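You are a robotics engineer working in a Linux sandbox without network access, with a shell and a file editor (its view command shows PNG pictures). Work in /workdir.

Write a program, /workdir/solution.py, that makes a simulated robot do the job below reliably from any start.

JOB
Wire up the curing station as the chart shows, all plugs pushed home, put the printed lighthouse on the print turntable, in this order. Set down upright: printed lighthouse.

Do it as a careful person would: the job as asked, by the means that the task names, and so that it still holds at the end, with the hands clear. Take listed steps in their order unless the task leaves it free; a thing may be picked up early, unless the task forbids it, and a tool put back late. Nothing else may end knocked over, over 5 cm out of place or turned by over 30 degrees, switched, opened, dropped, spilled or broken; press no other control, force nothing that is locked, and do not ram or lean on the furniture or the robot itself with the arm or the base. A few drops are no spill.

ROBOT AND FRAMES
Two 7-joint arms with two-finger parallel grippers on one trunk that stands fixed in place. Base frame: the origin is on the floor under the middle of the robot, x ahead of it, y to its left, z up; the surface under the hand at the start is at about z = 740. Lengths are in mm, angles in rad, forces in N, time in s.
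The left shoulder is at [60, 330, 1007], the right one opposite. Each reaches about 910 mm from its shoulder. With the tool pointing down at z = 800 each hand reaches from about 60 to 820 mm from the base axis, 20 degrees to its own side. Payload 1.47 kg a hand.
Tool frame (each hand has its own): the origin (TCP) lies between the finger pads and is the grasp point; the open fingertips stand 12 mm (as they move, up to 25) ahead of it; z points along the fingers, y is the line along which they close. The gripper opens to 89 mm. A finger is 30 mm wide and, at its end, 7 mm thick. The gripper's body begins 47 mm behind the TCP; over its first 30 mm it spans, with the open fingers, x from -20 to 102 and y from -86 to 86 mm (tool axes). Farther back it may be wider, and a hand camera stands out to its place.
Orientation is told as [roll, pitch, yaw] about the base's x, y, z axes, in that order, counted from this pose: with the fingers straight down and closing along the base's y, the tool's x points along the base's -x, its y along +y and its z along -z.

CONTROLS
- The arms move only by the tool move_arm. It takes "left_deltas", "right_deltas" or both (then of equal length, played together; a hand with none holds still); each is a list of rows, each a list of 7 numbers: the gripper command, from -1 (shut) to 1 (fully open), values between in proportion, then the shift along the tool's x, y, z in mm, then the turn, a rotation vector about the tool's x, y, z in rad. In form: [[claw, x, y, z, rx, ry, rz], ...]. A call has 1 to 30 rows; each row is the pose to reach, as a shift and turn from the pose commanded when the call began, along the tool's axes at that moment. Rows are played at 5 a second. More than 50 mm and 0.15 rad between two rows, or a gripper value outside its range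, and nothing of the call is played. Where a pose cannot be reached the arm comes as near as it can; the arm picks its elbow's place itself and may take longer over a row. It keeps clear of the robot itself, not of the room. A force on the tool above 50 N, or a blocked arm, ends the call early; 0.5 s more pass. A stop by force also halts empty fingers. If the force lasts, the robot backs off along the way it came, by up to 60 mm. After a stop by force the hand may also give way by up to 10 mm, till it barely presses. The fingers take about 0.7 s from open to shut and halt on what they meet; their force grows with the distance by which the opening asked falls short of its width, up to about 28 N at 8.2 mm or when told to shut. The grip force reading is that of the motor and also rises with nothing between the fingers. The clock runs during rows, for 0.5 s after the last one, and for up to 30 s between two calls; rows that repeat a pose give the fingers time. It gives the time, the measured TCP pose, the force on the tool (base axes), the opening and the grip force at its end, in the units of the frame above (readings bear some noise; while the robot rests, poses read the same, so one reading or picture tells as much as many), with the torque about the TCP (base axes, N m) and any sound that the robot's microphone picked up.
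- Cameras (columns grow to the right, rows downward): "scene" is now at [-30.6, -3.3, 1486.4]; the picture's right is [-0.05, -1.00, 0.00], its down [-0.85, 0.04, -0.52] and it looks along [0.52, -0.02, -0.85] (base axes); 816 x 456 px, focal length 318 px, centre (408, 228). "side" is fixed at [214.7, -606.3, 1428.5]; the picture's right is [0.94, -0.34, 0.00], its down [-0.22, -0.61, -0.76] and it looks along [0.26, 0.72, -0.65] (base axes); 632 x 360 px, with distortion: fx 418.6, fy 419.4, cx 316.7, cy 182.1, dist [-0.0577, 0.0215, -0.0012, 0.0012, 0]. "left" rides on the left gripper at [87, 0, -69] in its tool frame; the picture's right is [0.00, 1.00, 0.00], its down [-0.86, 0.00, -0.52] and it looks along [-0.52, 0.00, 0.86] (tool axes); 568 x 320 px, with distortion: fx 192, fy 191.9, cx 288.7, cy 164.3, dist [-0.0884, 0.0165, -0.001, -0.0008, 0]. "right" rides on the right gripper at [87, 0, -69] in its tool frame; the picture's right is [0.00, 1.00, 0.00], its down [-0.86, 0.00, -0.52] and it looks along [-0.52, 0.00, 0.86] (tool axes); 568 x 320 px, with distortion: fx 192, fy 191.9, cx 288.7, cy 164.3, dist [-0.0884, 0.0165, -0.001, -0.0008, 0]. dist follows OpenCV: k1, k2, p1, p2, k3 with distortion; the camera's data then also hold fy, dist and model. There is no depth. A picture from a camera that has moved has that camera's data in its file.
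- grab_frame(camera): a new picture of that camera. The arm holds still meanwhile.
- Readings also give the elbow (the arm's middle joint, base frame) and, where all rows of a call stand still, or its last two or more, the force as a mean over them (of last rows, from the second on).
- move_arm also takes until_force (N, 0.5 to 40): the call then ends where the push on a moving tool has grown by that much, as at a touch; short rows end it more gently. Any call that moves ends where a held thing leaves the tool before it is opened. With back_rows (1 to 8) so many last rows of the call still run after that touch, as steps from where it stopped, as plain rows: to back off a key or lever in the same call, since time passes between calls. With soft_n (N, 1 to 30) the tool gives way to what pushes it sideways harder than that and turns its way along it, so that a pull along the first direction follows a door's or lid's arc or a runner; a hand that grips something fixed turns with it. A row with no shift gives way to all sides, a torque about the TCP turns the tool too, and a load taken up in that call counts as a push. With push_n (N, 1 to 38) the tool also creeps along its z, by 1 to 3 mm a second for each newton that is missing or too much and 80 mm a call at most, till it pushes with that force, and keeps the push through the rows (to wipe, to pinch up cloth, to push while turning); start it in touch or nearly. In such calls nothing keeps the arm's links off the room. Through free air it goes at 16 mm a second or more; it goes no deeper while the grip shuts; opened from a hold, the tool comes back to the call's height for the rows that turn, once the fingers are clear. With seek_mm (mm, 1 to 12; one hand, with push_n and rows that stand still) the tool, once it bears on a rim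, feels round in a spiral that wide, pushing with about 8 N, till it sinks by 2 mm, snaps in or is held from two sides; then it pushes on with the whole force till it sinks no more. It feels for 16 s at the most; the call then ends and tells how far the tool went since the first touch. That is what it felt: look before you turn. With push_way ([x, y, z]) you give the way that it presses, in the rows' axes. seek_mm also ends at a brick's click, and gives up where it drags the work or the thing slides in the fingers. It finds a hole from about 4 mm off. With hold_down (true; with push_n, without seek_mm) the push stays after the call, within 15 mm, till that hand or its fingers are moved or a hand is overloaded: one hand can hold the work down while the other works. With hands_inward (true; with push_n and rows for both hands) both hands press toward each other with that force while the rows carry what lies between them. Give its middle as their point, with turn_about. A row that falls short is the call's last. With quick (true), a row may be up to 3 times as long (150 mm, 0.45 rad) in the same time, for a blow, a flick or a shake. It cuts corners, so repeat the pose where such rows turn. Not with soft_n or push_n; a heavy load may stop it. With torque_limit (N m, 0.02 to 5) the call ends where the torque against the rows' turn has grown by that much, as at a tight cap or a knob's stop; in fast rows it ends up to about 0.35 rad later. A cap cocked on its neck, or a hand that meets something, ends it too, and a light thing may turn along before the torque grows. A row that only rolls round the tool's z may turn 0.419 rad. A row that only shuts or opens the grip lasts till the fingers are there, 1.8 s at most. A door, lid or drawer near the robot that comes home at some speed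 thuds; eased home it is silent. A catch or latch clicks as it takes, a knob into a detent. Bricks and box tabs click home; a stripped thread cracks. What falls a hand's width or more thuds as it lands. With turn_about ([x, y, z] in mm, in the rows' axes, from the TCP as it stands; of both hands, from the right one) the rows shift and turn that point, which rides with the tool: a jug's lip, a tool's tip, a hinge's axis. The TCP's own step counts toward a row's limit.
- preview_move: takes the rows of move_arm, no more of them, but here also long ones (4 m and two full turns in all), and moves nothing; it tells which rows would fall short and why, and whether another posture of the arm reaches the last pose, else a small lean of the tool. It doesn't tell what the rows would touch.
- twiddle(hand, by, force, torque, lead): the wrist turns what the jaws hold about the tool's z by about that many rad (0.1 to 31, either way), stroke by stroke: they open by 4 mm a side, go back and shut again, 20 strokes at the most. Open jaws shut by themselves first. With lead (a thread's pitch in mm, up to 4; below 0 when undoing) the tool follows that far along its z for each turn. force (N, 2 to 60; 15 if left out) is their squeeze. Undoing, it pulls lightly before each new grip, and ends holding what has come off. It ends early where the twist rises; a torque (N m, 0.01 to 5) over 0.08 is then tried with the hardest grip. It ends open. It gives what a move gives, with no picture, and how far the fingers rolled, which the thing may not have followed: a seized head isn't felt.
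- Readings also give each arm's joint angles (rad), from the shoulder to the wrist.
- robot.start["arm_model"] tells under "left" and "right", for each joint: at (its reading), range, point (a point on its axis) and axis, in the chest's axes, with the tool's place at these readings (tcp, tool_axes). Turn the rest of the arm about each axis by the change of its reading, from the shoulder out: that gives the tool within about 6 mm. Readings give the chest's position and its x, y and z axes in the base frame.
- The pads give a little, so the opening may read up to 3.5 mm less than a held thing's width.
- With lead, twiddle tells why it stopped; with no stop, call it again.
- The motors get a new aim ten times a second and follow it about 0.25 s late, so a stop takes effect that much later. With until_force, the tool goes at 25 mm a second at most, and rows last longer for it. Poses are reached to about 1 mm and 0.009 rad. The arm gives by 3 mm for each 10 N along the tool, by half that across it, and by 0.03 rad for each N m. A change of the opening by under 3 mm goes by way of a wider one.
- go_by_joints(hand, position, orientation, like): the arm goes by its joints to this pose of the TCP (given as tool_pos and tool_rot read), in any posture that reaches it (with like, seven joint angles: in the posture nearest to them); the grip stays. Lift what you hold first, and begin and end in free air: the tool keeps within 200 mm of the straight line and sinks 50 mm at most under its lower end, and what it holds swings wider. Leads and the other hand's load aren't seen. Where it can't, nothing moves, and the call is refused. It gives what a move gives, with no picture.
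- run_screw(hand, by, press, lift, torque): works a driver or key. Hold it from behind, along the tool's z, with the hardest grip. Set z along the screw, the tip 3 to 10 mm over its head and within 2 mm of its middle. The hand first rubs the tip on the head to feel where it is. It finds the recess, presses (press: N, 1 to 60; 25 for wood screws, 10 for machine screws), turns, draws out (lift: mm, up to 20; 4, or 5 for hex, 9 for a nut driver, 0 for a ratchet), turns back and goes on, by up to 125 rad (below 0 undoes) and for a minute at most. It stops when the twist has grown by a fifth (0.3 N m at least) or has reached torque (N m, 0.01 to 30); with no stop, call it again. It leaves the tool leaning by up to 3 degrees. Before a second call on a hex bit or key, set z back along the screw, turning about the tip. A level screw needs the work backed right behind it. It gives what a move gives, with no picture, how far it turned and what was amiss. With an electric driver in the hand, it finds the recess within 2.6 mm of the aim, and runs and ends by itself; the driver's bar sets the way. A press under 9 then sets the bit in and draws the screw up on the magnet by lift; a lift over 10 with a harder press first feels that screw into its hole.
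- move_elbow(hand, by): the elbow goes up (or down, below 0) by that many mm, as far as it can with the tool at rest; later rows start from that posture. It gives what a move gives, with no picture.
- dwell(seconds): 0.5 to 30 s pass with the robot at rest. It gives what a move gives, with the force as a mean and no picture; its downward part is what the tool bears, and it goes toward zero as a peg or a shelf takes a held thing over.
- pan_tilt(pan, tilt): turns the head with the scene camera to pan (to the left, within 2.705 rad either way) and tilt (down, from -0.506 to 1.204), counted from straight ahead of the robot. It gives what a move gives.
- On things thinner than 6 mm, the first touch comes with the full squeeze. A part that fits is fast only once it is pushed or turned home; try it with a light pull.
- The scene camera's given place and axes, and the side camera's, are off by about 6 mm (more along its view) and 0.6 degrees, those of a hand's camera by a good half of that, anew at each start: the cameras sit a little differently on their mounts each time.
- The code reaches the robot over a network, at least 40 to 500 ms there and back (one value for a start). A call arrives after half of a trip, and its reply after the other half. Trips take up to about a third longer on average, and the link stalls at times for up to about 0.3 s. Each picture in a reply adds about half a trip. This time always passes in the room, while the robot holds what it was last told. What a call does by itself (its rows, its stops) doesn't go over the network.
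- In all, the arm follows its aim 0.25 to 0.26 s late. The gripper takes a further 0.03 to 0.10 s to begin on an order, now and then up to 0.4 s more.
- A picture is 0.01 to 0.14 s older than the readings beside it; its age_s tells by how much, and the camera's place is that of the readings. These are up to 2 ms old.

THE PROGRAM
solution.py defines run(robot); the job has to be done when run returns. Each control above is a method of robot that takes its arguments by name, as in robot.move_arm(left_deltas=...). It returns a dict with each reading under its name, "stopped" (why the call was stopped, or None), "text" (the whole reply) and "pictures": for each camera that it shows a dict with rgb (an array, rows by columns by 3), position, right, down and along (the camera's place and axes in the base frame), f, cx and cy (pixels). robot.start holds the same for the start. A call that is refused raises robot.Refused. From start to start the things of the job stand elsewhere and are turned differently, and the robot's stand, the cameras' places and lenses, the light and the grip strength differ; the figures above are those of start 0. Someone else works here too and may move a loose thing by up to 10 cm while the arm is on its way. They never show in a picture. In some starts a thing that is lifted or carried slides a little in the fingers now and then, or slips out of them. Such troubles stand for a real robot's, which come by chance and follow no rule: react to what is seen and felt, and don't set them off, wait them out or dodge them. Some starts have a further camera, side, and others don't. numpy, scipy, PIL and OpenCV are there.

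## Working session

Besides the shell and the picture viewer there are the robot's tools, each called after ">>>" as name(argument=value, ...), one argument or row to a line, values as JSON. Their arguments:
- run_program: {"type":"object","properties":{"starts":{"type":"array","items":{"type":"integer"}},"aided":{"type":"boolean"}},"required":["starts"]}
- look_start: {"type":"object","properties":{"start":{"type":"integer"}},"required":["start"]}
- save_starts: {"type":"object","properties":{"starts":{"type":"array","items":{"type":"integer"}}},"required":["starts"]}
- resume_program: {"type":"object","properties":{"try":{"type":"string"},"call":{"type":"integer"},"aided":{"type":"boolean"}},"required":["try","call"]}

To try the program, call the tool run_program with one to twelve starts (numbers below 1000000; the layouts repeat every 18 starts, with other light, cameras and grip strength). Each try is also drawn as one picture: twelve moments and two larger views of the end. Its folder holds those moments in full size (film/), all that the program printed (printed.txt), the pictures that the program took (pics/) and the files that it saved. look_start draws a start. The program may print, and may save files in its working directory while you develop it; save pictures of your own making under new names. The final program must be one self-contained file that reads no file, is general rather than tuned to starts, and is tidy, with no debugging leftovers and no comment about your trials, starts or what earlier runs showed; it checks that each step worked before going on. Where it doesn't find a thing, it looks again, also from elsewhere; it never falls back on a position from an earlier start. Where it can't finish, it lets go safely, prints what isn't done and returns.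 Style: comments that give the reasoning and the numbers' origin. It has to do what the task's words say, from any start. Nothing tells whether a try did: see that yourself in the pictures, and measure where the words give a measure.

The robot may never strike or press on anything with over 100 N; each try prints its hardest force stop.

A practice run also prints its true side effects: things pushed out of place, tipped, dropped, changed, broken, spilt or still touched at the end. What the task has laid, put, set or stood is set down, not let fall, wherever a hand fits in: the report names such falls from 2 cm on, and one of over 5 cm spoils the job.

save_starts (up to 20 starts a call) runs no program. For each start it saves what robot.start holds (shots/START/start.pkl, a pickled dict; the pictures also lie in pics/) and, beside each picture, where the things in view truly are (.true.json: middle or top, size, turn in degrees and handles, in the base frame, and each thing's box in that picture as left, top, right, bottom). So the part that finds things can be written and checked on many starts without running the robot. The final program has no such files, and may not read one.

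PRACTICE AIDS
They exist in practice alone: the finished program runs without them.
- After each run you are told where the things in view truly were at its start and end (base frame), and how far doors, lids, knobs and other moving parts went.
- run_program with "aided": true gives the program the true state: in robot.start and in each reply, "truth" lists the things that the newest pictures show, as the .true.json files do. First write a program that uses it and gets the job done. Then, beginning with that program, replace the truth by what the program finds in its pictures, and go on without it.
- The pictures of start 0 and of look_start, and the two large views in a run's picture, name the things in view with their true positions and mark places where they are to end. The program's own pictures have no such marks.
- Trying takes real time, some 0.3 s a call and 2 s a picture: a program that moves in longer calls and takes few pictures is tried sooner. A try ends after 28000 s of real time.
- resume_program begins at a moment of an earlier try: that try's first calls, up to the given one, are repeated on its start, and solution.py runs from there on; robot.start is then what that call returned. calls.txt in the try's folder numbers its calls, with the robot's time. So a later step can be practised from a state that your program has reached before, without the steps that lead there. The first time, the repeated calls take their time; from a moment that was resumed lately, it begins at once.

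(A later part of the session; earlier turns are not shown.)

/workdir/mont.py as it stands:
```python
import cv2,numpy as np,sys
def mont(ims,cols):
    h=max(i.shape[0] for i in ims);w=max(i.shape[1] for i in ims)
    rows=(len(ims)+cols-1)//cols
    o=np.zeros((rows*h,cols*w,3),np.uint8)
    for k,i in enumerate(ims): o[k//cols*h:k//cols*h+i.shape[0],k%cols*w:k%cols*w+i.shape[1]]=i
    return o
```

```bash
cd /workdir; ls; wc -l src/*.py; cat build.py; cat devtail.py; cat dev.py
```

```text
ba0.py
ba1.py
brief.py
build.py
dev.py
devtail.py
e1.py
geo.py
ins.py
lay.py
lib0.py
lib1.py
mont.py
obs.pkl
old
pics
runs
sh.py
shots
solution.py
src
start0
surveys.pkl
t.py
t2.py
top.py
tr.py
v
   94 src/a_head.py
  107 src/b_view.py
  130 src/c_station.py
  105 src/d_shapes.py
   82 src/e_bench.py
  152 src/e_survey.py
  118 src/f_grasp.py
  133 src/g_arms.py
  355 src/h_job.py
  133 src/i_tower.py
 1409 total
import glob,sys,re
src=''.join(open(f).read() for f in sorted(glob.glob('/workdir/src/*.py')))
if len(sys.argv)>2: src+=open(sys.argv[2]).read()
if sys.argv[1]=='dev': src+=open('/workdir/devtail.py').read()
else: src=''.join(l for l in src.splitlines(True) if not l.rstrip().endswith('#dbg'))
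compile(src,'solution.py','exec')
open('/workdir/solution.py','w').write(src); print(len(src.splitlines()),'lines')


# ================= development only
import pickle as _pickle, time as _time, traceback as _tb
Frame.__repr__ = lambda f: '(%.1f %.1f %.1f y%.0f r%.0f)' % (*f.place, np.degrees(f.yaw), np.degrees(f.rise))
Wiring.ROUNDS = 18
STATE = {'truth': None, 'lines': []}
def dbg(*a):
    line = ' '.join(str(x) for x in a)
    STATE['lines'].append(line)
    if STATE.get('live'):
        with open('dbg.txt', 'a') as f: f.write(line + '\n')
def dbg_move(arms, ways, options):
    r = arms.reading
    h = list(ways)[0]
    dbg('     #%d t%.0f' % (STATE.get('calls', 0), r['clock']), h[0], 'to', ways[h][-1], '->', arms.grip(h), 'F', r[h + '_wrist_force'], 'gap', r[h + '_finger_gap'],
        {k: v for k, v in options.items() if k != 'push_way'} or '', (r['stopped'] or '')[:75].replace('the force on the tool changed by as much as was ask', 'TOUCH'),
        {k: v for k, v in r.items() if not k.startswith(('left_', 'right_', 'chest', 'head', 'text', 'truth', 'pictures', 'clock', 'stopped', 'left joints', 'right joints', 'stops'))} or '')
def true_frame(t):
    s = STATE['station']
    if 'plug' in t['name']:
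        return s.relate(Frame(t['centre'], euler(0, np.radians(t['tilt'] - 90), np.radians(t['yaw'] + 90))))
    return s.relate(Frame(t['centre'], euler(0, np.radians(t['tilt'] - 90), np.radians(t['yaw']))))
def dbg_truth(arms, what='plug', hand=None):
    if not STATE['truth']: return
    STATE.setdefault('station', arms.station['right'])
    out = []
    for t in STATE['truth']:
        if what in t['name'] and 'lead' not in t['name'] and ('plug' in t['name'] or what == 'lighthouse'):
            f = true_frame(t)
            if hand:
                f = arms.grip(hand).relate(f)
                if norm(f.place) > 50: continue
            out.append(t['name'][0] + repr(f))
    dbg('      TRUE', *out)
class _Proxy:
    def __init__(s, robot):
        s._r = robot; s.start = robot.start; s.Refused = robot.Refused; s.log = [('start', {}, robot.start)]
    def save(s):
        slim = [(n, kw, {k: ({c: {a: b for a, b in q.items() if a != 'rgb'} for c, q in v.items()} if k == 'pictures' else v) for k, v in r.items()}) for n, kw, r in s.log]
        _pickle.dump(slim, open('calls.pkl', 'wb'))
    def __getattr__(s, name):
        def call(**kw):
            STATE['calls'] = STATE.get('calls', 0) + 1
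            r = getattr(s._r, name)(**kw)
            if name == 'grab_frame':
                old = STATE['truth'] if s.log[-1][0] == 'grab_frame' and STATE['truth'] else []
                STATE['truth'] = r.get('truth') and r['truth'] + [t for t in old if all(t['name'] != u['name'] or t.get('centre') != u.get('centre') for u in r['truth'])]
                dbg('     #%d PIC' % STATE['calls'], kw['camera'])
            s.log.append((name, kw, r))
            if name == 'grab_frame' or STATE['calls'] % 10 == 0 or 'cannot go on' in str(r.get('stopped')): s.save()
            return r
        return call
_run, _print = run, print
def print(*a):
    dbg('>>', *a); _print(*a)
def run(robot):
    STATE['live'] = True
    p = _Proxy(robot); t0 = _time.process_time()
    try:
        _run(p)
    except Exception:
        dbg(_tb.format_exc()); _print(_tb.format_exc()[-900:])
    finally:
        _print('cpu %.0f s, calls %d' % (_time.process_time() - t0, len(p.log)))
        p.save()
import glob,pickle,json,time,os,sys
_src=''.join(open(f).read() for f in sorted(glob.glob('/workdir/src/*.py')))+open('/workdir/devtail.py').read()
open('/tmp/SRC.py','w').write(_src); exec(compile(_src,'/tmp/SRC.py','exec')); print=_print
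np.set_printoptions(suppress=True,precision=2,linewidth=170)
from mont import mont
def ld(n): return pickle.load(open(sorted(glob.glob(f'/workdir/runs/{n}'))[-1]+'/log.pkl','rb'))
def outline(view,shape,frame,im,sc,off=(0,0),col=(0,255,255)):
    for part in shape.parts:
        c=view.project(frame.outer(part)); h=cv2.convexHull(c.astype(np.float32)).reshape(-1,2)
        cv2.polylines(im,[np.round(((h-off)+.5)*sc*16-8).astype(np.int32)],True,col,1,cv2.LINE_AA,4)
def crop(view,shape,frame,half=40,sc=4,others=()):
    c=np.round(view.project(frame.place)).astype(int)-half
    big=cv2.copyMakeBorder(view.rgb[:,:,::-1],400,400,400,400,0)
    c=np.clip(c,-390,[800,600])
    im=cv2.resize(big[c[1]+400:c[1]+400+2*half,c[0]+400:c[0]+400+2*half],None,fx=sc,fy=sc,interpolation=cv2.INTER_CUBIC)
    for o in others: outline(view,shape,o,im,sc,c,(255,0,255))
    outline(view,shape,frame,im,sc,c); return np.ascontiguousarray(im[::-1,::-1])
def calls(run):
    d=sorted(glob.glob(f'/workdir/runs/{run}'))[-1]
    return d,pickle.load(open(d+'/calls.pkl','rb'))
def picture(d,C,i):
    (cam,p),=C[i][2]['pictures'].items()
    files=sorted((f for f in glob.glob(f'{d}/pics/*.png') if not os.path.basename(f).startswith('000')),key=lambda f:int(os.path.basename(f).split('_')[0]))
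    order=[k for k,c in enumerate(C) if k and c[2].get('pictures')]
    f=files[len(files)-len(order)+order.index(i)]; assert cam in f,(f,cam)
    return cam,dict(p,rgb=cv2.imread(f)[:,:,::-1].copy())
def show(run,idx,sc=1.0,cols=3,box=None):
    d,C=calls(run); ims=[]
    for i in idx:
        cam,p=picture(d,C,i); im=p['rgb'][:,:,::-1]
        if cam in HANDS: im=im[::-1,::-1]
        if box: im=im[box[1]:box[3],box[0]:box[2]]
        im=cv2.resize(im,None,fx=sc,fy=sc,interpolation=cv2.INTER_CUBIC); cv2.putText(im,f'{i}{cam[0]}',(5,20),0,.7,(255,0,255),2); ims.append(im)
    cv2.imwrite('/workdir/v/s.png',mont(ims,cols))
def lviews(n):
    D=pickle.load(open(f'/workdir/runs/011_start{n}/views.pkl','rb'))
    st={h:Frame(*D['station'][h]) for h in HANDS}
    return [View(p,st[h],D['mount'][h]) for h,p,t in D['shots']],D,st
def topview(v,x0,x1,y0,y1,k,z=3.):
    P=grid([0,0,z],[1,0,0],np.arange(x1,x0,-k),[0,1,0],np.arange(y1,y0,-k))
    return np.clip(v.at_points(v.balanced,P,how=cv2.INTER_CUBIC)[:,:,::-1]*190,0,255).astype(np.uint8).copy()
```

```bash
cd /workdir; cat src/a_head.py src/b_view.py src/c_station.py
```

```text
"""Wire the curing station as its chart shows, then stand the lighthouse on the turntable."""
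import itertools
from collections import namedtuple

import cv2
import numpy as np
from scipy import ndimage, sparse
from scipy.optimize import least_squares
from scipy.sparse.csgraph import dijkstra
from scipy.spatial.transform import Rotation

# ---------------------------------------------------------------- the bench and its things (mm)
# The station's boxes are screwed down in one row.  All work is planned in the station's frame:
# origin on the bench under the middle of the timer's front, x into the boxes, y along the row.
# Sizes were measured by triangulation with the hand cameras.
BENCH_Z = 740.0                                 # in the base frame; the sockets refine it
RING_Z, PIN_Z = 35.2, 35.8                      # height of a socket's ring and of a seated plug
PORT_Y = (69.0, 23.0, -23.0, -69.0)             # timer ports 1 to 4
DEVICE_Y = (290.0, 170.0, -170.0, -290.0)       # the devices' sockets
SOCKET_Y = PORT_Y + DEVICE_Y
RING_RADIUS, HOLE_RADIUS = 11.0, 3.4

# Hue (degrees), chroma (against the white-balanced bench) and allowed hue error of each colour.
# Red and yellow get a narrow gate because the wood of the bench's edge lies between them.
COLOURS = {'red': (2, 0.68, 14), 'yellow': (48, 0.82, 11), 'green': (132, 0.35, 30),
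           'blue': (-138, 0.55, 20), 'purple': (-95, 0.30, 17)}
LEADS = ('red', 'yellow', 'green', 'blue')
HANDS = ('left', 'right')
SIDE = {'left': 1.0, 'right': -1.0}
TOOL_DOWN = np.diag([-1.0, 1.0, -1.0])          # tool axes at roll = pitch = yaw = 0
AHEAD, LEFT, UP = np.eye(3)


class Trouble(Exception):
    """A step did not work out; the caller looks again and tries anew."""


def turned(rotvec):
    return Rotation.from_rotvec(rotvec).as_matrix()


def euler(roll, pitch, yaw):
    return Rotation.from_euler('xyz', [roll, pitch, yaw]).as_matrix()


def heading(yaw):
    return np.array([np.cos(yaw), np.sin(yaw), 0.0])


def wrap(angle):
    return (angle + np.pi) % (2 * np.pi) - np.pi


def norm(vector):
    return float(np.linalg.norm(vector))


class Frame:
    """A place with three axes (the columns of a matrix)."""

    def __init__(self, place=np.zeros(3), axes=np.eye(3)):
        self.place, self.axes = np.array(place, float), axes

    def outer(self, points):
        """Points given in this frame, told in the frame that it stands in."""
        return self.place + np.asarray(points) @ self.axes.T

    def inner(self, points):
        return (np.asarray(points) - self.place) @ self.axes

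    def carry(self, frame):
        return Frame(self.outer(frame.place), self.axes @ frame.axes)

    def relate(self, frame):
        return Frame(self.inner(frame.place), self.axes.T @ frame.axes)

    def nudged(self, step):
        """This frame shifted and turned (rotation vector) along its own axes."""
        return self.carry(Frame(step[:3], turned(step[3:])))

    @property
    def yaw(self):
        return float(np.arctan2(self.axes[1, 0], self.axes[0, 0]))

    @property
    def rise(self):
        """The angle by which the x axis points above level."""
        return float(np.arcsin(np.clip(self.axes[2, 0], -1, 1)))


def level_frame(x, y, z, yaw):
    return Frame([x, y, z], euler(0.0, 0.0, yaw))


# ---------------------------------------------------------------- pictures
class View:
    """One picture with its camera, told in the station's frame."""

    def __init__(self, picture, station=Frame(), mount=np.zeros(6)):
        self.rgb = picture['rgb']
        u, _, v = np.linalg.svd(np.array([picture['right'], picture['down'], picture['along']]).T)
        self.given = Frame(picture['position'], u @ v)
        self.focal = np.array([picture['f'], picture.get('fy', picture['f'])], float)
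        self.centre = np.array([picture['cx'], picture['cy']], float)
        self.dist = np.array(picture.get('dist', np.zeros(5)), float)
        self._maps = {}
        self.place_in(station, mount)

    def place_in(self, station, mount=np.zeros(6)):
        """The mount (shift, rotation vector) corrects the camera's given pose."""
        self.camera = station.relate(self.given.nudged(mount))

    def project(self, points):
        """Pixels of points; those behind or far beside the camera fall off the picture."""
        local = self.camera.inner(points)
        depth = np.maximum(local[..., 2], 1e-3)
        x, y = np.clip(local[..., 0] / depth, -3, 3), np.clip(local[..., 1] / depth, -3, 3)
        k1, k2, p1, p2, k3 = self.dist
        r2 = x * x + y * y
        gain = 1 + r2 * (k1 + r2 * (k2 + r2 * k3))
        bent = np.stack([x * gain + 2 * p1 * x * y + p2 * (r2 + 2 * x * x),
                         y * gain + 2 * p2 * x * y + p1 * (r2 + 2 * y * y)], -1)
        return bent * self.focal + self.centre

    def scale_at(self, point):
        """Pixels per mm."""
        return self.focal[0] / max(self.camera.inner(point)[2], 20.0)

    def at_pixels(self, image, pixels, outside=0.0, how=cv2.INTER_LINEAR):
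        flat = pixels.reshape(-1, pixels.shape[-2], 2).astype(np.float32)
        values = cv2.remap(image, flat, None, how, borderMode=cv2.BORDER_CONSTANT, borderValue=(outside,) * 3)
        return values.reshape(pixels.shape[:-1] + image.shape[2:])

    def at_points(self, image, points, outside=0.0, how=cv2.INTER_LINEAR):
        return self.at_pixels(image, self.project(points), outside, how)

    @property
    def balanced(self):
        """The picture scaled so that its grey parts (bench, boxes, wall) are about (1, 1, 1)."""
        if 'balanced' not in self._maps:
            rgb = self.rgb.astype(np.float32)
            pixels = rgb[::3, ::3].reshape(-1, 3)
            pixels = pixels[pixels.max(1) > 0.5 * np.percentile(pixels.max(1), 80)]
            white = np.median(pixels, 0)
            for spread in (0.2, 0.08):
                scaled = pixels / white
                white = np.median(pixels[np.ptp(scaled, axis=1) < spread * scaled.max(1)], 0)
            self._maps['balanced'] = rgb / white
        return self._maps['balanced']

    def colour(self, name):
        """How much of each pixel has this colour: about 1 on a lit plug, 0 on grey and black."""
        if name not in self._maps:
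            hue, full, gate = COLOURS[name]
            r, g, b = np.moveaxis(self.balanced, -1, 0)
            along = ((r - (g + b) / 2) + 0.866j * (g - b)) * np.exp(-1j * np.radians(hue))
            # Faint pixels have a noisy hue, so the gate has a little room of its own there.
            excess = np.abs(along.imag) - np.tan(np.radians(gate)) * along.real - 0.02
            share = np.maximum(along.real, 0) / full * np.clip(1 - excess / 0.04, 0, 1)
            self._maps[name] = share.astype(np.float32)
        return self._maps[name]

    def hidden(self, name):
        """1 where a thing of this colour would not show.

        That is behind the black fingers or another colour, and before a device's coloured ring.
        """
        if ('hidden', name) not in self._maps:
            others = np.max([self.colour(other) for other in COLOURS if other != name], 0)
            cover = (others > 0.3) | ((self.balanced.max(2) < 0.3) & (self.colour(name) < 0.1))
            cover = (ndimage.binary_dilation(cover, np.ones((3, 3))) & (self.colour(name) < 0.5)).astype(np.float32)
            for y in DEVICE_Y:
                self.paint(cover, ring_at(y) + turned_part((0.0, RING_RADIUS + 1.5)), 1.0)
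            self._maps['hidden', name] = cover
        return self._maps['hidden', name]

    def paint(self, image, points, value):
        """Fills the outline of the points' hull, and one more pixel around it."""
        if self.camera.inner(points)[:, 2].min() > 20.0:
            outline = cv2.convexHull(np.round(self.project(points)).astype(np.int32))
            cv2.fillConvexPoly(image, outline, value)
            cv2.polylines(image, [outline], True, value, 2)


def grid(origin, row_axis, rows, column_axis, columns):
    """Points origin + row * row_axis + column * column_axis, as an array of rows by columns."""
    return (np.asarray(origin, float) + np.asarray(rows)[:, None, None] * np.asarray(row_axis)
            + np.asarray(columns)[None, :, None] * np.asarray(column_axis))


def peak_of(scores):
    """Row, column (to a fraction of a cell) and height of the highest score."""
    row, column = np.unravel_index(np.argmax(scores), scores.shape)
    place = [float(row), float(column)]
    for axis, (index, line) in enumerate(((row, scores[:, column]), (column, scores[row]))):
        if 0 < index < len(line) - 1:
            before, here, after = line[index - 1:index + 2]
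            place[axis] += 0.5 * (before - after) / min(before - 2 * here + after, -1e-9)
    return place[0], place[1], float(scores[row, column])


# ---------------------------------------------------------------- the station and its chart
def ring_at(y):
    return np.array([0.0, y, RING_Z])


def find_station(view):
    """The station's frame, roughly, from its four coloured socket rings in a scene picture."""
    step = 3.0
    view.place_in(Frame())
    xs, ys = np.arange(350.0, 900.0, step), np.arange(-750.0, 750.0, step)
    points = grid((BENCH_Z + RING_Z) * UP, AHEAD, xs, LEFT, ys)
    spots = []
    for name in LEADS:
        top = view.at_points(view.colour(name), points)
        spots.append(cv2.GaussianBlur(top, None, 1.5) - 2 * cv2.GaussianBlur(top, None, 7.0))
    spots = ndimage.maximum_filter(np.array(spots), (1, 3, 3))
    best = (0.0, None)
    for yaw in np.radians(np.arange(-12.0, 12.5, 0.5)):
        slots = np.array([np.roll(spots, (round(y * np.sin(yaw) / step), round(-y * np.cos(yaw) / step)), (1, 2))
                          for y in DEVICE_Y]).clip(0, 0.6)
        # Each slot holds a ring and each colour fills a slot; the weakest of them counts most.
        both = np.concatenate([slots.max(0), slots.max(1)])
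        row, column, score = peak_of(cv2.GaussianBlur(both.min(0) + 0.2 * both.mean(0), None, 1.0))
        if score > best[0]:
            best = (score, level_frame(xs[0] + step * row, ys[0] + step * column, BENCH_Z, yaw))
    if best[0] < 0.2:
        raise Trouble('the station is not in sight')
    view.place_in(best[1])
    return best[1]


def read_chart(view):
    """The leads' colours in the order of the chart's rows, which is that of ports 1 to 4."""
    step = 2.0
    # The chart leans behind the boxes; on an upright plane near it each lead is a long level bar.
    points = grid(150.0 * AHEAD, UP, np.arange(310.0, -10.0, -step), LEFT, np.arange(-330.0, 330.0, step))
    rows = {}
    for name in LEADS:
        drawn = ndimage.maximum_filter(view.at_points(view.colour(name), points), (5, 1))
        bar = ndimage.percentile_filter(drawn, 10, (1, 45))
        row, _, strength = peak_of(cv2.GaussianBlur(bar, None, 2.0))
        if strength < 0.2:
            raise Trouble(f'the chart\'s {name} row is not in sight')
        rows[name] = row * step
    if np.diff(sorted(rows.values())).min() < 20.0:
        raise Trouble('the chart\'s rows cannot be told apart')
    return sorted(LEADS, key=rows.get)


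def ring_match(view, depth, low_y, high_y, reach):
    """Likeness to a socket (dark hole, mid-tone ring, white face) over the plane x = depth."""
    step, half = 0.5, 29
    radius = np.hypot(*np.mgrid[-half:half + 1, -half:half + 1]) * step
    pattern = np.clip(radius - HOLE_RADIUS + 0.5, 0, 1) + np.clip(radius - RING_RADIUS + 0.5, 0, 1)
    margin = reach + half * step
    zs, ys = RING_Z + np.arange(-margin, margin + step, step), np.arange(low_y - margin, high_y + margin + step, step)
    front = view.at_points(view.balanced.min(2), grid(depth * AHEAD, UP, zs, LEFT, ys), how=cv2.INTER_CUBIC)
    return cv2.matchTemplate(front, pattern.astype(np.float32), cv2.TM_CCOEFF_NORMED), zs[half:-half], ys[half:-half]


def shift_station(view, station):
    """The rough station moved so that its eight sockets fall on the rings in a hand's picture."""
    view.place_in(station)
    shifts = np.arange(-36.0, 37.0)
    best = (0.0, None)
    for depth in shifts[::6]:
        scores, _, ys = ring_match(view, depth, min(SOCKET_Y) + shifts[0], max(SOCKET_Y) + shifts[-1], 12.0)
        line = ndimage.maximum_filter1d(np.maximum(scores.max(0) - 0.6, 0), 9)
        total = ndimage.gaussian_filter1d(sum(np.interp(shifts + y, ys, line) for y in SOCKET_Y), 2)
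        if total.max() > best[0]:
            best = (total.max(), station.carry(Frame([depth, shifts[total.argmax()], 0.0])))
    if best[0] < 1.0:
        raise Trouble('the sockets are not in sight')
    return best[1]


def rings_seen(view, reach=14.0):
    """Where on the plane of the fronts each socket shows that is clear in the picture."""
    found = {}
    for y in SOCKET_Y:
        scores, zs, ys = ring_match(view, 0.0, y, y, reach)
        row, column, score = peak_of(scores)
        if score > 0.88:
            found[y] = np.array([0.0, np.interp(column, range(len(ys)), ys), np.interp(row, range(len(zs)), zs)])
    return found


def calibrate(views, station):
    """The station's frame and the camera's mount that agree with all sightings by one hand.

    A hand camera's given pose is some mm off.  Views with the hand turned and leaned differently
    tell that error from the station's place.  Each arm gets its own frame, which takes up the
    errors of that arm.
    """
    sightings = []
    for view in views:
        view.place_in(station)
        found = rings_seen(view)
        if found:
            sightings.append((view, [ring_at(y) for y in found], view.project(list(found.values()))))
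    if sum(len(rings) for _, rings, _ in sightings) < 12:
        raise Trouble('too few sockets were seen')
    spread = np.array([4.0] * 3 + [0.007] * 3)      # the stated mounting error, mm and rad

    def misses(x):
        for view in views:
            view.place_in(level_frame(*x[:4]), x[4:] * spread)
        parts = [(view.project(rings) - pixels).ravel() for view, rings, pixels in sightings]
        return np.concatenate(parts + [0.15 * x[4:]])

    start = np.concatenate([station.place, [station.yaw], np.zeros(6)])
    best = least_squares(misses, start, x_scale='jac', loss='soft_l1', f_scale=0.3).x
    if np.median(np.abs(misses(best))) > 0.4:       # px; a right match leaves about 0.1
        raise Trouble('the sightings of the sockets disagree')
    return level_frame(*best[:4]), best[4:] * spread


def ring_colours(views):
    """Which device socket belongs to each lead: its ring has the lead's colour."""
    angles = np.linspace(0, 2 * np.pi, 16, endpoint=False)[:, None]
    points = np.array([ring_at(y) + 7.5 * (np.cos(angles) * UP + np.sin(angles) * LEFT) for y in DEVICE_Y])
    devices = {}
    for name in LEADS:
        shares = np.max([np.median(v.at_points(v.colour(name), points), 1) for v in views], 0)
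        if shares.max() < 0.4:
            raise Trouble(f'no device has a {name} socket')
        devices[name] = DEVICE_Y[int(shares.argmax())]
    return devices
```

```bash
cd /workdir; cat src/d_shapes.py src/e_bench.py
```

```text
# ---------------------------------------------------------------- shapes fitted to pictures
def rounded_box(half, radius):
    """Points whose hull is a box with rounded edges."""
    ways = [way for way in itertools.product((0, 1), repeat=3) if any(way)]
    corner = np.array([np.array(half) - radius + radius * np.array(way) / norm(way) for way in ways])
    return np.concatenate([corner * signs for signs in itertools.product((-1, 1), repeat=3)])


def turned_part(*profile):
    """Points whose hull is a solid of revolution about x, from pairs of x and radius."""
    angles = np.linspace(0, 2 * np.pi, 14, endpoint=False)
    return np.array([[x, radius * np.cos(a), radius * np.sin(a)] for x, radius in profile for a in angles])


class Shape:
    """Convex parts in a thing's own frame.  A tail is drawn, but its surroundings are not judged."""

    def __init__(self, parts, tail=()):
        self.parts, self.drawn = list(parts), list(parts) + list(tail)


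# A plug's frame: origin in the middle of its body, x towards the pin.  Behind the body come the
# tapered strain relief and the cable.  The grey pin does not show against the bench.
PLUG_HALF_LENGTH, PLUG_HALF_WIDTH, PIN_TIP = 13.0, 7.0, 24.0
PLUG = Shape([rounded_box((PLUG_HALF_LENGTH, PLUG_HALF_WIDTH, PLUG_HALF_WIDTH), 2.0),
              turned_part((-13.0, 4.0), (-24.0, 2.5))], [turned_part((-24.0, 1.8), (-40.0, 1.8))])


# The lighthouse's frame: origin under its base, x up its axis.  Base, tower, gallery and roof.
TOWER = Shape([turned_part((0.0, 16.0), (6.0, 16.0)), turned_part((6.0, 12.0), (36.0, 9.5)),
               turned_part((35.0, 10.0), (39.0, 13.0), (43.0, 13.0)), turned_part((50.0, 9.0), (60.0, 0.5))])
UPRIGHT = euler(0.0, -np.pi / 2, 0.0)


def depth_inside(view, parts, frame, pixels):
    """How many px each pixel lies inside the outline of the parts (below 0: outside)."""
    depths = []
    for part in parts:
        corners = view.project(frame.outer(part))
        corners = corners[cv2.convexHull(corners.astype(np.float32), returnPoints=False).ravel()]
        edges = np.roll(corners, -1, 0) - corners
        normals = edges[:, ::-1] * (-1, 1) / np.maximum(np.linalg.norm(edges, axis=1), 1e-9)[:, None]
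        depths.append((pixels @ normals.T - (corners * normals).sum(1)).min(1))
    return np.max(depths, 0)


class Patch:
    """The pixels of a view on and around a thing, without those where it may be hidden."""

    def __init__(self, view, colour, shape, frame, margin):
        self.view, self.shape = view, shape
        self.scale = view.scale_at(frame.place)
        reach = margin * self.scale + 1.0
        corners = view.project(frame.outer(np.concatenate(shape.parts)))
        size = np.array(view.rgb.shape[1::-1])
        low = np.clip(corners.min(0) - reach, 0, size).astype(int)
        high = np.clip(corners.max(0) + reach + 1, 0, size).astype(int)
        pixels = np.mgrid[low[0]:high[0], low[1]:high[1]].reshape(2, -1).T
        pixels = pixels[view.hidden(colour)[pixels[:, 1], pixels[:, 0]] == 0]
        self.pixels = pixels[depth_inside(view, shape.parts, frame, pixels) > -reach]
        rows, columns = self.pixels[:, 1], self.pixels[:, 0]
        amount = view.colour(colour)[rows, columns]
        purity = amount / np.maximum(view.balanced[rows, columns].max(1), 0.15)
        lit, pure = np.percentile([amount, purity], 92, axis=1) if len(amount) else (1.0, 1.0)
        # Side faces have about 0.6 of the lit faces' colour; in deep shade only its purity is left.
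        self.seen = np.maximum(amount / (0.65 * np.clip(lit, 0.5, 1.1)), (purity / max(pure, 0.8) - 0.5) / 0.35).clip(0, 1)
        self.area = cv2.contourArea(cv2.convexHull(corners.astype(np.float32)))

    def drawn(self, frame):
        depth = depth_inside(self.view, self.shape.drawn, frame, self.pixels)
        return 0.5 + 0.5 * np.tanh((depth + 0.2) / 1.1)     # the lens blurs edges by about 1 px


def likeness(views, colour, shape, frame):
    """Near 1 where the shape is filled with the colour and has none around it in the worst view."""
    scores = []
    for view in views:
        patch = Patch(view, colour, shape, frame, 4.0)
        drawn = patch.drawn(frame)
        if drawn.sum() > 0.3 * patch.area > 0:
            inside, outside = np.maximum(drawn - 0.5, 0), np.maximum(0.2 - drawn, 0)
            scores.append(inside @ patch.seen / (inside.sum() + 1e-9) - 0.7 * outside @ patch.seen / (outside.sum() + 1e-9))
    return float(min(scores, default=0.0))


def fit_shape(views, colour, shape, start, spread, margins=(6.0, 3.5)):
    """The frame near start whose outline fits the views best.

    spread tells how far it may shift (mm) and turn (rad) along its own axes; 0 holds it.
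    """
    free = np.diag(np.array(spread, float))[np.array(spread) > 0]
    found = np.zeros(len(free))
    for margin in margins:
        patches = [Patch(view, colour, shape, start.nudged(found @ free), margin) for view in views]

        def misses(x):
            trial = start.nudged(x @ free)
            return np.concatenate([patch.drawn(trial) - patch.seen for patch in patches] + [0.7 * x])

        # An offset keeps the solver's steps and its first trust region from shrinking near zero.
        found = least_squares(lambda x: misses(x - 1.0), found + 1.0, diff_step=0.01, xtol=2e-3, ftol=1e-3,
                              max_nfev=20).x - 1.0
    return start.nudged(found @ free)


# ---------------------------------------------------------------- what lies on the bench
CELL, BENCH_EDGE = 2.0, -322.0
BENCH_XS, BENCH_YS = np.arange(-380.0, 0.0, CELL), np.arange(-440.0, 440.0, CELL)


def bench_level(z):
    return grid(z * UP, AHEAD, BENCH_XS, LEFT, BENCH_YS)


def agreed(views, colours, points, without=None):
    """For each colour, how well all views that see the points agree that it is there.

    A plug's frame given as without is left out.
    """
    shares, hidden = [], []
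    for view in views:
        pixels = view.project(points)
        blank = np.zeros(view.rgb.shape[:2], np.float32)
        for part in PLUG.parts if without is not None else ():
            view.paint(blank, without.outer(part), 1.0)
        shares.append([view.at_pixels(view.colour(name), pixels) for name in colours])
        hidden.append([view.at_pixels(np.maximum(view.hidden(name), blank), pixels, 1.0) for name in colours])
    shares, hidden = np.array(shares), np.array(hidden)
    return np.minimum(np.maximum(shares, hidden).min(0), (shares * (1 - hidden)).max(0))


def blobs(layers, heights, blur, count):
    """The middles of the thickest patches in maps of one colour at several heights."""
    # One view alone cannot tell the height, so the lowest is preferred.
    scores = np.array([cv2.GaussianBlur(layer, None, blur / CELL) - 0.003 * z for layer, z in zip(layers, heights)])
    best = scores.max(0)
    rows, columns = np.nonzero((best == ndimage.maximum_filter(best, 11)) & (best > 0.2))
    peaks = sorted(zip(rows, columns), key=lambda cell: -best[cell])[:count]
    return [np.array([BENCH_XS[row], BENCH_YS[column], heights[scores[:, row, column].argmax()]])
            for row, column in peaks]


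def plug_near(views, colour, place):
    """The plug that best explains a blob, and its likeness."""
    yaws = np.radians(np.arange(-180.0, 180.0, 20.0))
    rough = np.array([likeness(views, colour, PLUG, level_frame(*place, yaw)) for yaw in yaws])
    if rough.max() < 0.3:
        return None, 0.0
    # The body looks the same from both ends; after the fit the strain relief tells them apart.
    fits = [fit_shape(views, colour, PLUG, level_frame(*place, yaws[rough.argmax()] + turn), (6, 6, 3, 0, 0.1, 0.3))
            for turn in (0.0, np.pi)]
    return max(((fit, likeness(views, colour, PLUG, fit)) for fit in fits), key=lambda pair: pair[1])


def seat(y, out=0.0):
    """The frame of a plug that is this far out of home; at home its body is 1 mm off the front."""
    return Frame([-PLUG_HALF_LENGTH - 1.0 - out, y, PIN_Z])


def room_on_bench(views):
    """For each cell of the bench, the distance to the nearest thing that is not plain grey."""
    points = bench_level(3.0)
    taken = []
    for view in views:
        odd = (np.ptp(view.balanced, axis=2) > 0.17) | (view.balanced.max(2) < 0.3)
        taken.append(view.at_points(odd.astype(np.float32), points, 1.0) > 0.3)
    return CELL * ndimage.distance_transform_edt(~np.all(taken, 0))


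def find_tower(views):
    """The lighthouse's frame, standing or lying, or None."""
    heights = (15.0, 28.0)
    layers = [agreed(views, ['purple'], bench_level(z))[0] for z in heights]
    fits = []
    for x, y, _ in blobs(layers, heights, 7.0, 2):
        fits.append(fit_shape(views, 'purple', TOWER, Frame([x, y, 0.0], UPRIGHT), (0, 15, 15, 0, 0, 0), (14, 8, 4)))
        if likeness(views, 'purple', TOWER, fits[-1]) > 0.78:
            break
        # Lying, it rests on the rims of its base and its gallery.
        lying = [level_frame(x, y, 14.5, yaw).nudged([-24.0, 0, 1.5, 0, 0.07, 0]) for yaw in np.arange(0, 6.2, 0.52)]
        lying.sort(key=lambda frame: -likeness(views, 'purple', TOWER, frame))
        fits += [fit_shape(views, 'purple', TOWER, frame, (12, 12, 0, 0, 0, 0.3), (10, 4)) for frame in lying[:3]]
    scores = [likeness(views, 'purple', TOWER, fit) for fit in fits]
    dbg('   tower', [(fit, round(score, 2)) for fit, score in zip(fits, scores)])  #dbg
    return fits[np.argmax(scores)] if max(scores, default=0.0) > 0.62 else None
```

```bash
cd /workdir; cat src/e_survey.py src/f_grasp.py
```

```text
# ---------------------------------------------------------------- how the leads lie
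# A lead's course runs from the nose of one plug to that of the other, in equal links.
LEAD_LENGTH, LINKS, CABLE_RADIUS = 458.0, 36, 1.8
PLUG_TAIL = 24.0            # from a plug's middle to the end of its strain relief

# At a crossing: how many links along each of the two courses, and +1 if the second comes from the right.
Crossings = namedtuple('Crossings', 'first second sign')


def crossings(first, second):
    """Where two courses (complex x + iy) cross, as seen from above."""
    ahead, across, apart = np.diff(first)[:, None], np.diff(second)[None], second[None, :-1] - first[:-1, None]
    area = (ahead.conj() * across).imag + 1e-9
    s, t = (apart.conj() * across).imag / area, (apart.conj() * ahead).imag / area
    i, j = np.nonzero((s >= 0) & (s < 1) & (t >= 0) & (t < 1))
    return Crossings(i + s[i, j], j + t[i, j], np.sign(area[i, j]))


def flat(points):
    """Places on the bench as complex numbers."""
    return points[..., 0] + 1j * points[..., 1]


def along(points, links):
    """The points of a course so many links from its start."""
    return np.stack([np.interp(links, range(len(points)), column) for column in points.T], -1)


def evenly(points, count):
    lengths = np.concatenate([[0.0], np.cumsum(np.linalg.norm(np.diff(points, axis=0), axis=1))])
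    return along(points, np.interp(np.linspace(0, lengths[-1], count), lengths, range(len(points))))


def cheapest_way(costs, start, end):
    """The cost and the cells (rows, columns) of the cheapest way across a map of costs."""
    cells = np.arange(costs.size).reshape(costs.shape)
    pairs = ((cells[1:], cells[:-1], 1.0), (cells[:, 1:], cells[:, :-1], 1.0),
             (cells[1:, 1:], cells[:-1, :-1], 1.41), (cells[1:, :-1], cells[:-1, 1:], 1.41))
    here, there = (np.concatenate([pair[k].ravel() for pair in pairs]) for k in (0, 1))
    lengths = np.concatenate([np.full(pair[0].size, pair[2]) for pair in pairs])
    graph = sparse.csr_matrix((lengths * (costs.flat[here] + costs.flat[there]), (here, there)), (costs.size,) * 2)
    totals, before = dijkstra(graph, False, cells[end], return_predecessors=True)
    way = [cells[start]]
    while way[-1] != cells[end]:
        way.append(before[way[-1]])
    return totals[cells[start]], np.unravel_index(way, costs.shape)


def along_sight(view, points, z):
    """The points moved along the view's lines of sight to the height z."""
    eye = view.camera.place
    return eye + (points - eye) * (z - eye[2]) / (points[..., 2:] - eye[2])


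def line_in(view, colour, tails):
    """The way from tail to tail that leaves the colour the least in one view, and its cost."""
    ground = bench_level(CABLE_RADIUS) + 20.0 * AHEAD       # raised things show farther off
    shown = view.at_points(view.colour(colour), ground).clip(0, 1)
    covered, unseen = (view.at_points(gain * view.hidden(colour), ground, 1.0) for gain in (1, 0))
    # A gap is likeliest out of the picture or over the bench's edge, then behind something else.
    gaps = np.where((unseen > 0.5) | (ground[..., 0] < BENCH_EDGE), 0.3, 3.0 - 2.0 * covered)
    ends = [np.unravel_index(np.linalg.norm(ground - end, axis=2).argmin(), shown.shape)
            for end in along_sight(view, tails, CABLE_RADIUS)]
    cost, cells = cheapest_way(0.05 * (1.1 - shown) + gaps * np.clip((0.3 - shown) / 0.2, 0, 1), *ends)
    return cost, ground[cells]


class Survey:
    """What two or more views show of the leads: plugs, courses, and which lies over which."""
    HEIGHTS = (7.0, 13.0, 20.0, 28.0, 36.0, 46.0)

    def __init__(self, views, sockets):
        self.views, self.sockets = views, sockets
        self.filled = {y for colour in LEADS for y in sockets[colour]
                       if max(likeness(views, colour, PLUG, seat(y, out)) for out in (0.0, 4.0)) > 0.55}
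        layers = np.array([agreed(views, LEADS, bench_level(z)) for z in self.HEIGHTS]).swapaxes(0, 1)
        self.plugs, self.courses = {}, {}       # both from the end that belongs in the left socket
        for colour, layer in zip(LEADS, layers):
            loose = self.loose_plugs(colour, layer)
            plugs = [seat(y) if y in self.filled else loose.pop() if loose else None for y in sockets[colour]]
            if None in plugs:
                continue
            course = self.trace(colour, plugs)
            # A lead is bent to a U.  It is not twisted if the plug on the U's left goes to the left socket.
            if self.filled.isdisjoint(sockets[colour]) and self.turning(course) < 0:
                plugs, course = plugs[::-1], course[::-1]
            self.plugs[colour], self.courses[colour] = plugs, course

    @staticmethod
    def turning(course):
        steps = np.diff(flat(course))
        return np.angle(steps[1:] / steps[:-1]).sum()

    def loose_plugs(self, colour, layers):
        taken = [seat(y).place for y in self.sockets[colour] if y in self.filled]
        wanted, found = 2 - len(taken), []
        for place in blobs(layers, self.HEIGHTS, 4.0, 7):
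            if sum(score > 0.8 for score, _ in found) >= wanted:
                break
            if all(norm(place - other) > 13.0 for other in taken):
                plug, score = plug_near(self.views, colour, place)
                if score > 0.55 and all(norm(plug.place - other) > 12.0 for other in taken):
                    found.append((score, plug))
                    taken.append(plug.place)
        for score, plug in found: dbg('  ', colour, plug, round(score, 2))  #dbg
        return [plug for _, plug in sorted(found, key=lambda pair: -pair[0])[:wanted]]

    def trace(self, colour, plugs):
        """A lead's course.  The view that shows most of it gives its line, the others its height."""
        tails = np.array([plug.outer([-PLUG_TAIL - 4.0, 0.0, 0.0]) for plug in plugs])
        _, line, view = min(((*line_in(view, colour, tails), view) for view in self.views), key=lambda found: found[0])
        line = evenly(ndimage.gaussian_filter1d(line, 1.5, 0, mode='nearest'), 2 + len(line) // 2)
        heights = np.arange(CABLE_RADIUS, 48.0, 1.5)
        points = along_sight(view, line[:, None], heights[:, None])
        misses = [1 - np.maximum(other.at_points(other.colour(colour), points) / 0.8,
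                                 0.7 * other.at_points(other.hidden(colour), points, 1.0)).clip(0, 1)
                  for other in self.views if other is not view]
        ends = [(row, np.abs(heights - tail[2]).argmin()) for row, tail in zip((0, len(line) - 1), tails)]
        # Where the views cannot tell the height, the cable is taken to sink to the bench.
        _, cells = cheapest_way(np.mean(misses, 0) + 0.5 + 0.006 * heights, *ends)
        cable = ndimage.gaussian_filter1d(points[cells], 1.0, 0, mode='nearest')
        noses = [plug.outer([[PLUG_HALF_LENGTH, 0.0, 0.0], [-PLUG_TAIL, 0.0, 0.0]]) for plug in plugs]
        return evenly(np.concatenate([noses[0], cable, noses[1][::-1]]), LINKS + 1)

    def broken(self, colour, link, reach, other):
        """How clearly the views show the other colour breaking this lead's line near a link."""
        points = along(self.courses[colour], np.clip(link + np.linspace(-reach, reach, 25), 0, LINKS))
        side = np.cross(UP, np.gradient(points, axis=0))
        side /= np.linalg.norm(side, axis=1, keepdims=True) + 1e-9
        strip = points[:, None] + np.arange(-3.5, 3.6, 0.7)[:, None] * side[:, None]
        total = weights = 1e-9
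        for view in self.views:
            own, foreign = (view.at_points(view.colour(name), strip).max(1) for name in (colour, other))
            weight = view.scale_at(points[12]) ** 2 * min(own.max(), foreign.max(), 0.5)
            total += weight * np.max((1 - own / (own.max() + 1e-9)) * np.clip(foreign / 0.3, 0, 1))
            weights += weight
        return total / weights

    def first_on_top(self, first, second):
        """The crossings of two leads, and for each whether the first lead is the upper one."""
        met = crossings(flat(self.courses[first]), flat(self.courses[second]))
        tops = []
        for s, t in zip(met.first, met.second):
            # The stretch that is judged ends halfway to the next crossing of the same two.
            reach = np.clip(0.5 * np.abs(met.first[met.first != s] - s).min(initial=9.0), 0.8, 1.6)
            higher = along(self.courses[first], s)[2] - along(self.courses[second], t)[2]
            score = self.broken(second, t, reach, first) - self.broken(first, s, reach, second) + (higher / 10.0) ** 3
            dbg('      cross', first, second, along(self.courses[first], s).round(), round(higher, 1), round(score, 2))  #dbg
            tops.append(score > 0)
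        return met, np.array(tops, bool)


# ---------------------------------------------------------------- planning a grasp
# A grip frame has its origin at the TCP; unturned, the fingers point down, close along y, and the
# hand camera is behind (-x).  The narrowly opened fingertips end this far below the TCP.
FINGER_LENGTH, FINGER_HALF_WIDTH, FINGER_THICKNESS = 24.7, 15.0, 7.0
TIPS_BEHIND = 5.0           # of a plug's middle, so that its nose stands 3 mm out of the fingers
DEEP, SHALLOW = 1.4, 4.8    # fingertips over the bench; the second clears a 3.6 mm cable
PLUG_OPENING = 24.0
# The hand bulges 46 mm forward above the fingers, so it leans back while it plugs in: a little to
# miss the fan, which stands 25 mm behind the fronts, and more for the lamp's panel, flush with them.
LEAN, LAMP_LEAN, LAMP_Y = 0.12, 0.35, DEVICE_Y[3]

# The fingers come down at the entry and close at the grip; covered: a cable lies over the nose.
Grasp = namedtuple('Grasp', 'cost opening entry grip covered')


def lean_at(y):
    return LAMP_LEAN if y == LAMP_Y else LEAN


def grip_frame(place, yaw=0.0, lean=0.0):
    """With lean the fingertips point forward, away from the camera."""
    return Frame(place, euler(0.0, -lean, yaw))


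def shifted(frame, by):
    return Frame(frame.place + by, frame.axes)


def raised(frame, by):
    return shifted(frame, by * UP)


def at_height(frame, z):
    return raised(frame, z - frame.place[2])


def tip_drop(lean):
    """How far the fingers' lowest corner lies under the TCP."""
    return FINGER_LENGTH * np.cos(lean) + FINGER_HALF_WIDTH * abs(np.sin(lean))


def plug_grip(plug, lean):
    """The grip that takes in nearly the whole height of a plug's body."""
    return plug.carry(grip_frame([-TIPS_BEHIND - FINGER_LENGTH * np.sin(lean), 0.0,
                                  DEEP - PLUG_HALF_WIDTH + tip_drop(lean)], 0.0, lean))


def grip_for(target, held):
    """The grip frame that brings a thing, held as given, to the target frame."""
    return target.carry(held.relate(Frame()))


def clears_station(grip):
    """Whether fingers, knuckles, body and camera stay off the boxes and what stands on them."""
    points = [[x, side * y, z] for side in (-1, 1) for x, y, z in (
        (15, 21, -25), (-15, 21, -25), (18, 36, 20), (-18, 36, 20), (20, 55, 47), (-20, 55, 47),
        (25, 65, 77), (-25, 65, 77), (46, 15, 85), (40, 45, 110), (-102, 45, 47), (-110, 45, 80))]
    x, y, z = grip.outer(points).T
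    # The boxes are 70 high, knob and plates 82, fan and lamp 165.
    boxes = (np.abs(y) < 350) & ((x > -2) & (z < 72) | (x > 12) & (z < 84))
    tall = (x > 22) & (np.abs(y - 170) < 55) | (x > 0) & (np.abs(y + 315) < 40)
    return not np.any(boxes | tall & (z < 165))


class Surroundings:
    """What lies round a plug, mapped along and across it: flat on the bench, and raised."""
    STEP = 1.5
    ALONG, ACROSS = np.arange(-90.0, 90.1, STEP), np.arange(-30.0, 30.1, STEP)

    def __init__(self, views, plug):
        self.plug = plug
        ground = level_frame(*plug.place[:2], max(plug.place[2] - PLUG_HALF_WIDTH, 0.0), plug.yaw)
        layers = [agreed(views, COLOURS, ground.outer(grid(z * UP, AHEAD, self.ALONG, LEFT, self.ACROSS)), plug).max(0)
                  for z in np.arange(2.0, 45.0, 3.0)]
        self.low, self.high = (ndimage.uniform_filter(np.max(part, 0), 2) for part in (layers[:2], layers[2:]))

    def grasp(self, lean, backwards=False):
        """The best way for the fingers to get round the plug.

        They come down where nothing raised lies under them and slide along the plug, which pushes a
        cable that lies over it out of the way.  They pass over cables that are flat on the bench.
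        """
        way = -1 if backwards else 1
        low, high = self.low[::way, ::way], self.high[::way, ::way]
        covered = high[(self.ALONG > 0) & (self.ALONG < 30)][:, np.abs(self.ACROSS) < 14].max() > 0.3
        # The footprint of a fingertip, with 1 to 2 mm to spare all round.
        size = round((2 * FINGER_HALF_WIDTH + 4) / self.STEP), round((FINGER_THICKNESS + 1) / self.STEP)
        low, high = ndimage.maximum_filter(low, size), ndimage.maximum_filter(high, size)
        tilt = way * np.clip(self.plug.rise, -0.2, 0.2)
        grip = plug_grip(Frame(self.plug.place, euler(0.0, -tilt, self.plug.yaw + np.pi * backwards)), lean)

        def under_fingers(layer, slide, aside, opening):
            across = aside + np.array([-0.5, 0.5]) * (opening + FINGER_THICKNESS)
            return float(layer[np.searchsorted(self.ALONG + self.STEP / 2, slide - TIPS_BEHIND),
                               np.searchsorted(self.ACROSS + self.STEP / 2, across)].max())

        def frame_at(slide, aside, tips):
            frame = shifted(grip, euler(0.0, 0.0, grip.yaw) @ [slide, aside, 0.0])
            return at_height(frame, max(grip.place[2], tips + tip_drop(grip.rise)))

        best = Grasp(np.inf, PLUG_OPENING, grip, grip, covered)
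        for slide in np.arange(-60.0, 55.0, 3.0):
            end = np.clip(slide, -6.0, 0.0)
            if not (clears_station(frame_at(slide, 0.0, DEEP)) and clears_station(frame_at(end, 0.0, DEEP))):
                continue
            for opening, aside in ((PLUG_OPENING, 0.0), (20.0, 0.0), (PLUG_OPENING, -2.5), (PLUG_OPENING, 2.5)):
                blocked = np.clip(under_fingers(high, slide, aside, opening) - 0.2, 0, 0.3) / 0.3
                flat = slide == end and max(under_fingers(low, slide, aside, opening), blocked) < 0.25
                tips = DEEP if flat else SHALLOW
                # Steeply leaning fingers that are also shallow would hold little more than an edge.
                cost = (4.0 * blocked + abs(slide) / 60 + 0.6 * (slide != end) + 0.1 * (aside != 0 or opening < PLUG_OPENING)
                        + 1.5 * (lean > LEAN and not flat))
                if cost < best.cost:
                    best = Grasp(cost, opening, frame_at(slide, aside, tips), frame_at(end, 0.0, tips),
                                 covered or (slide < end and blocked < 0.3))
        return best
```

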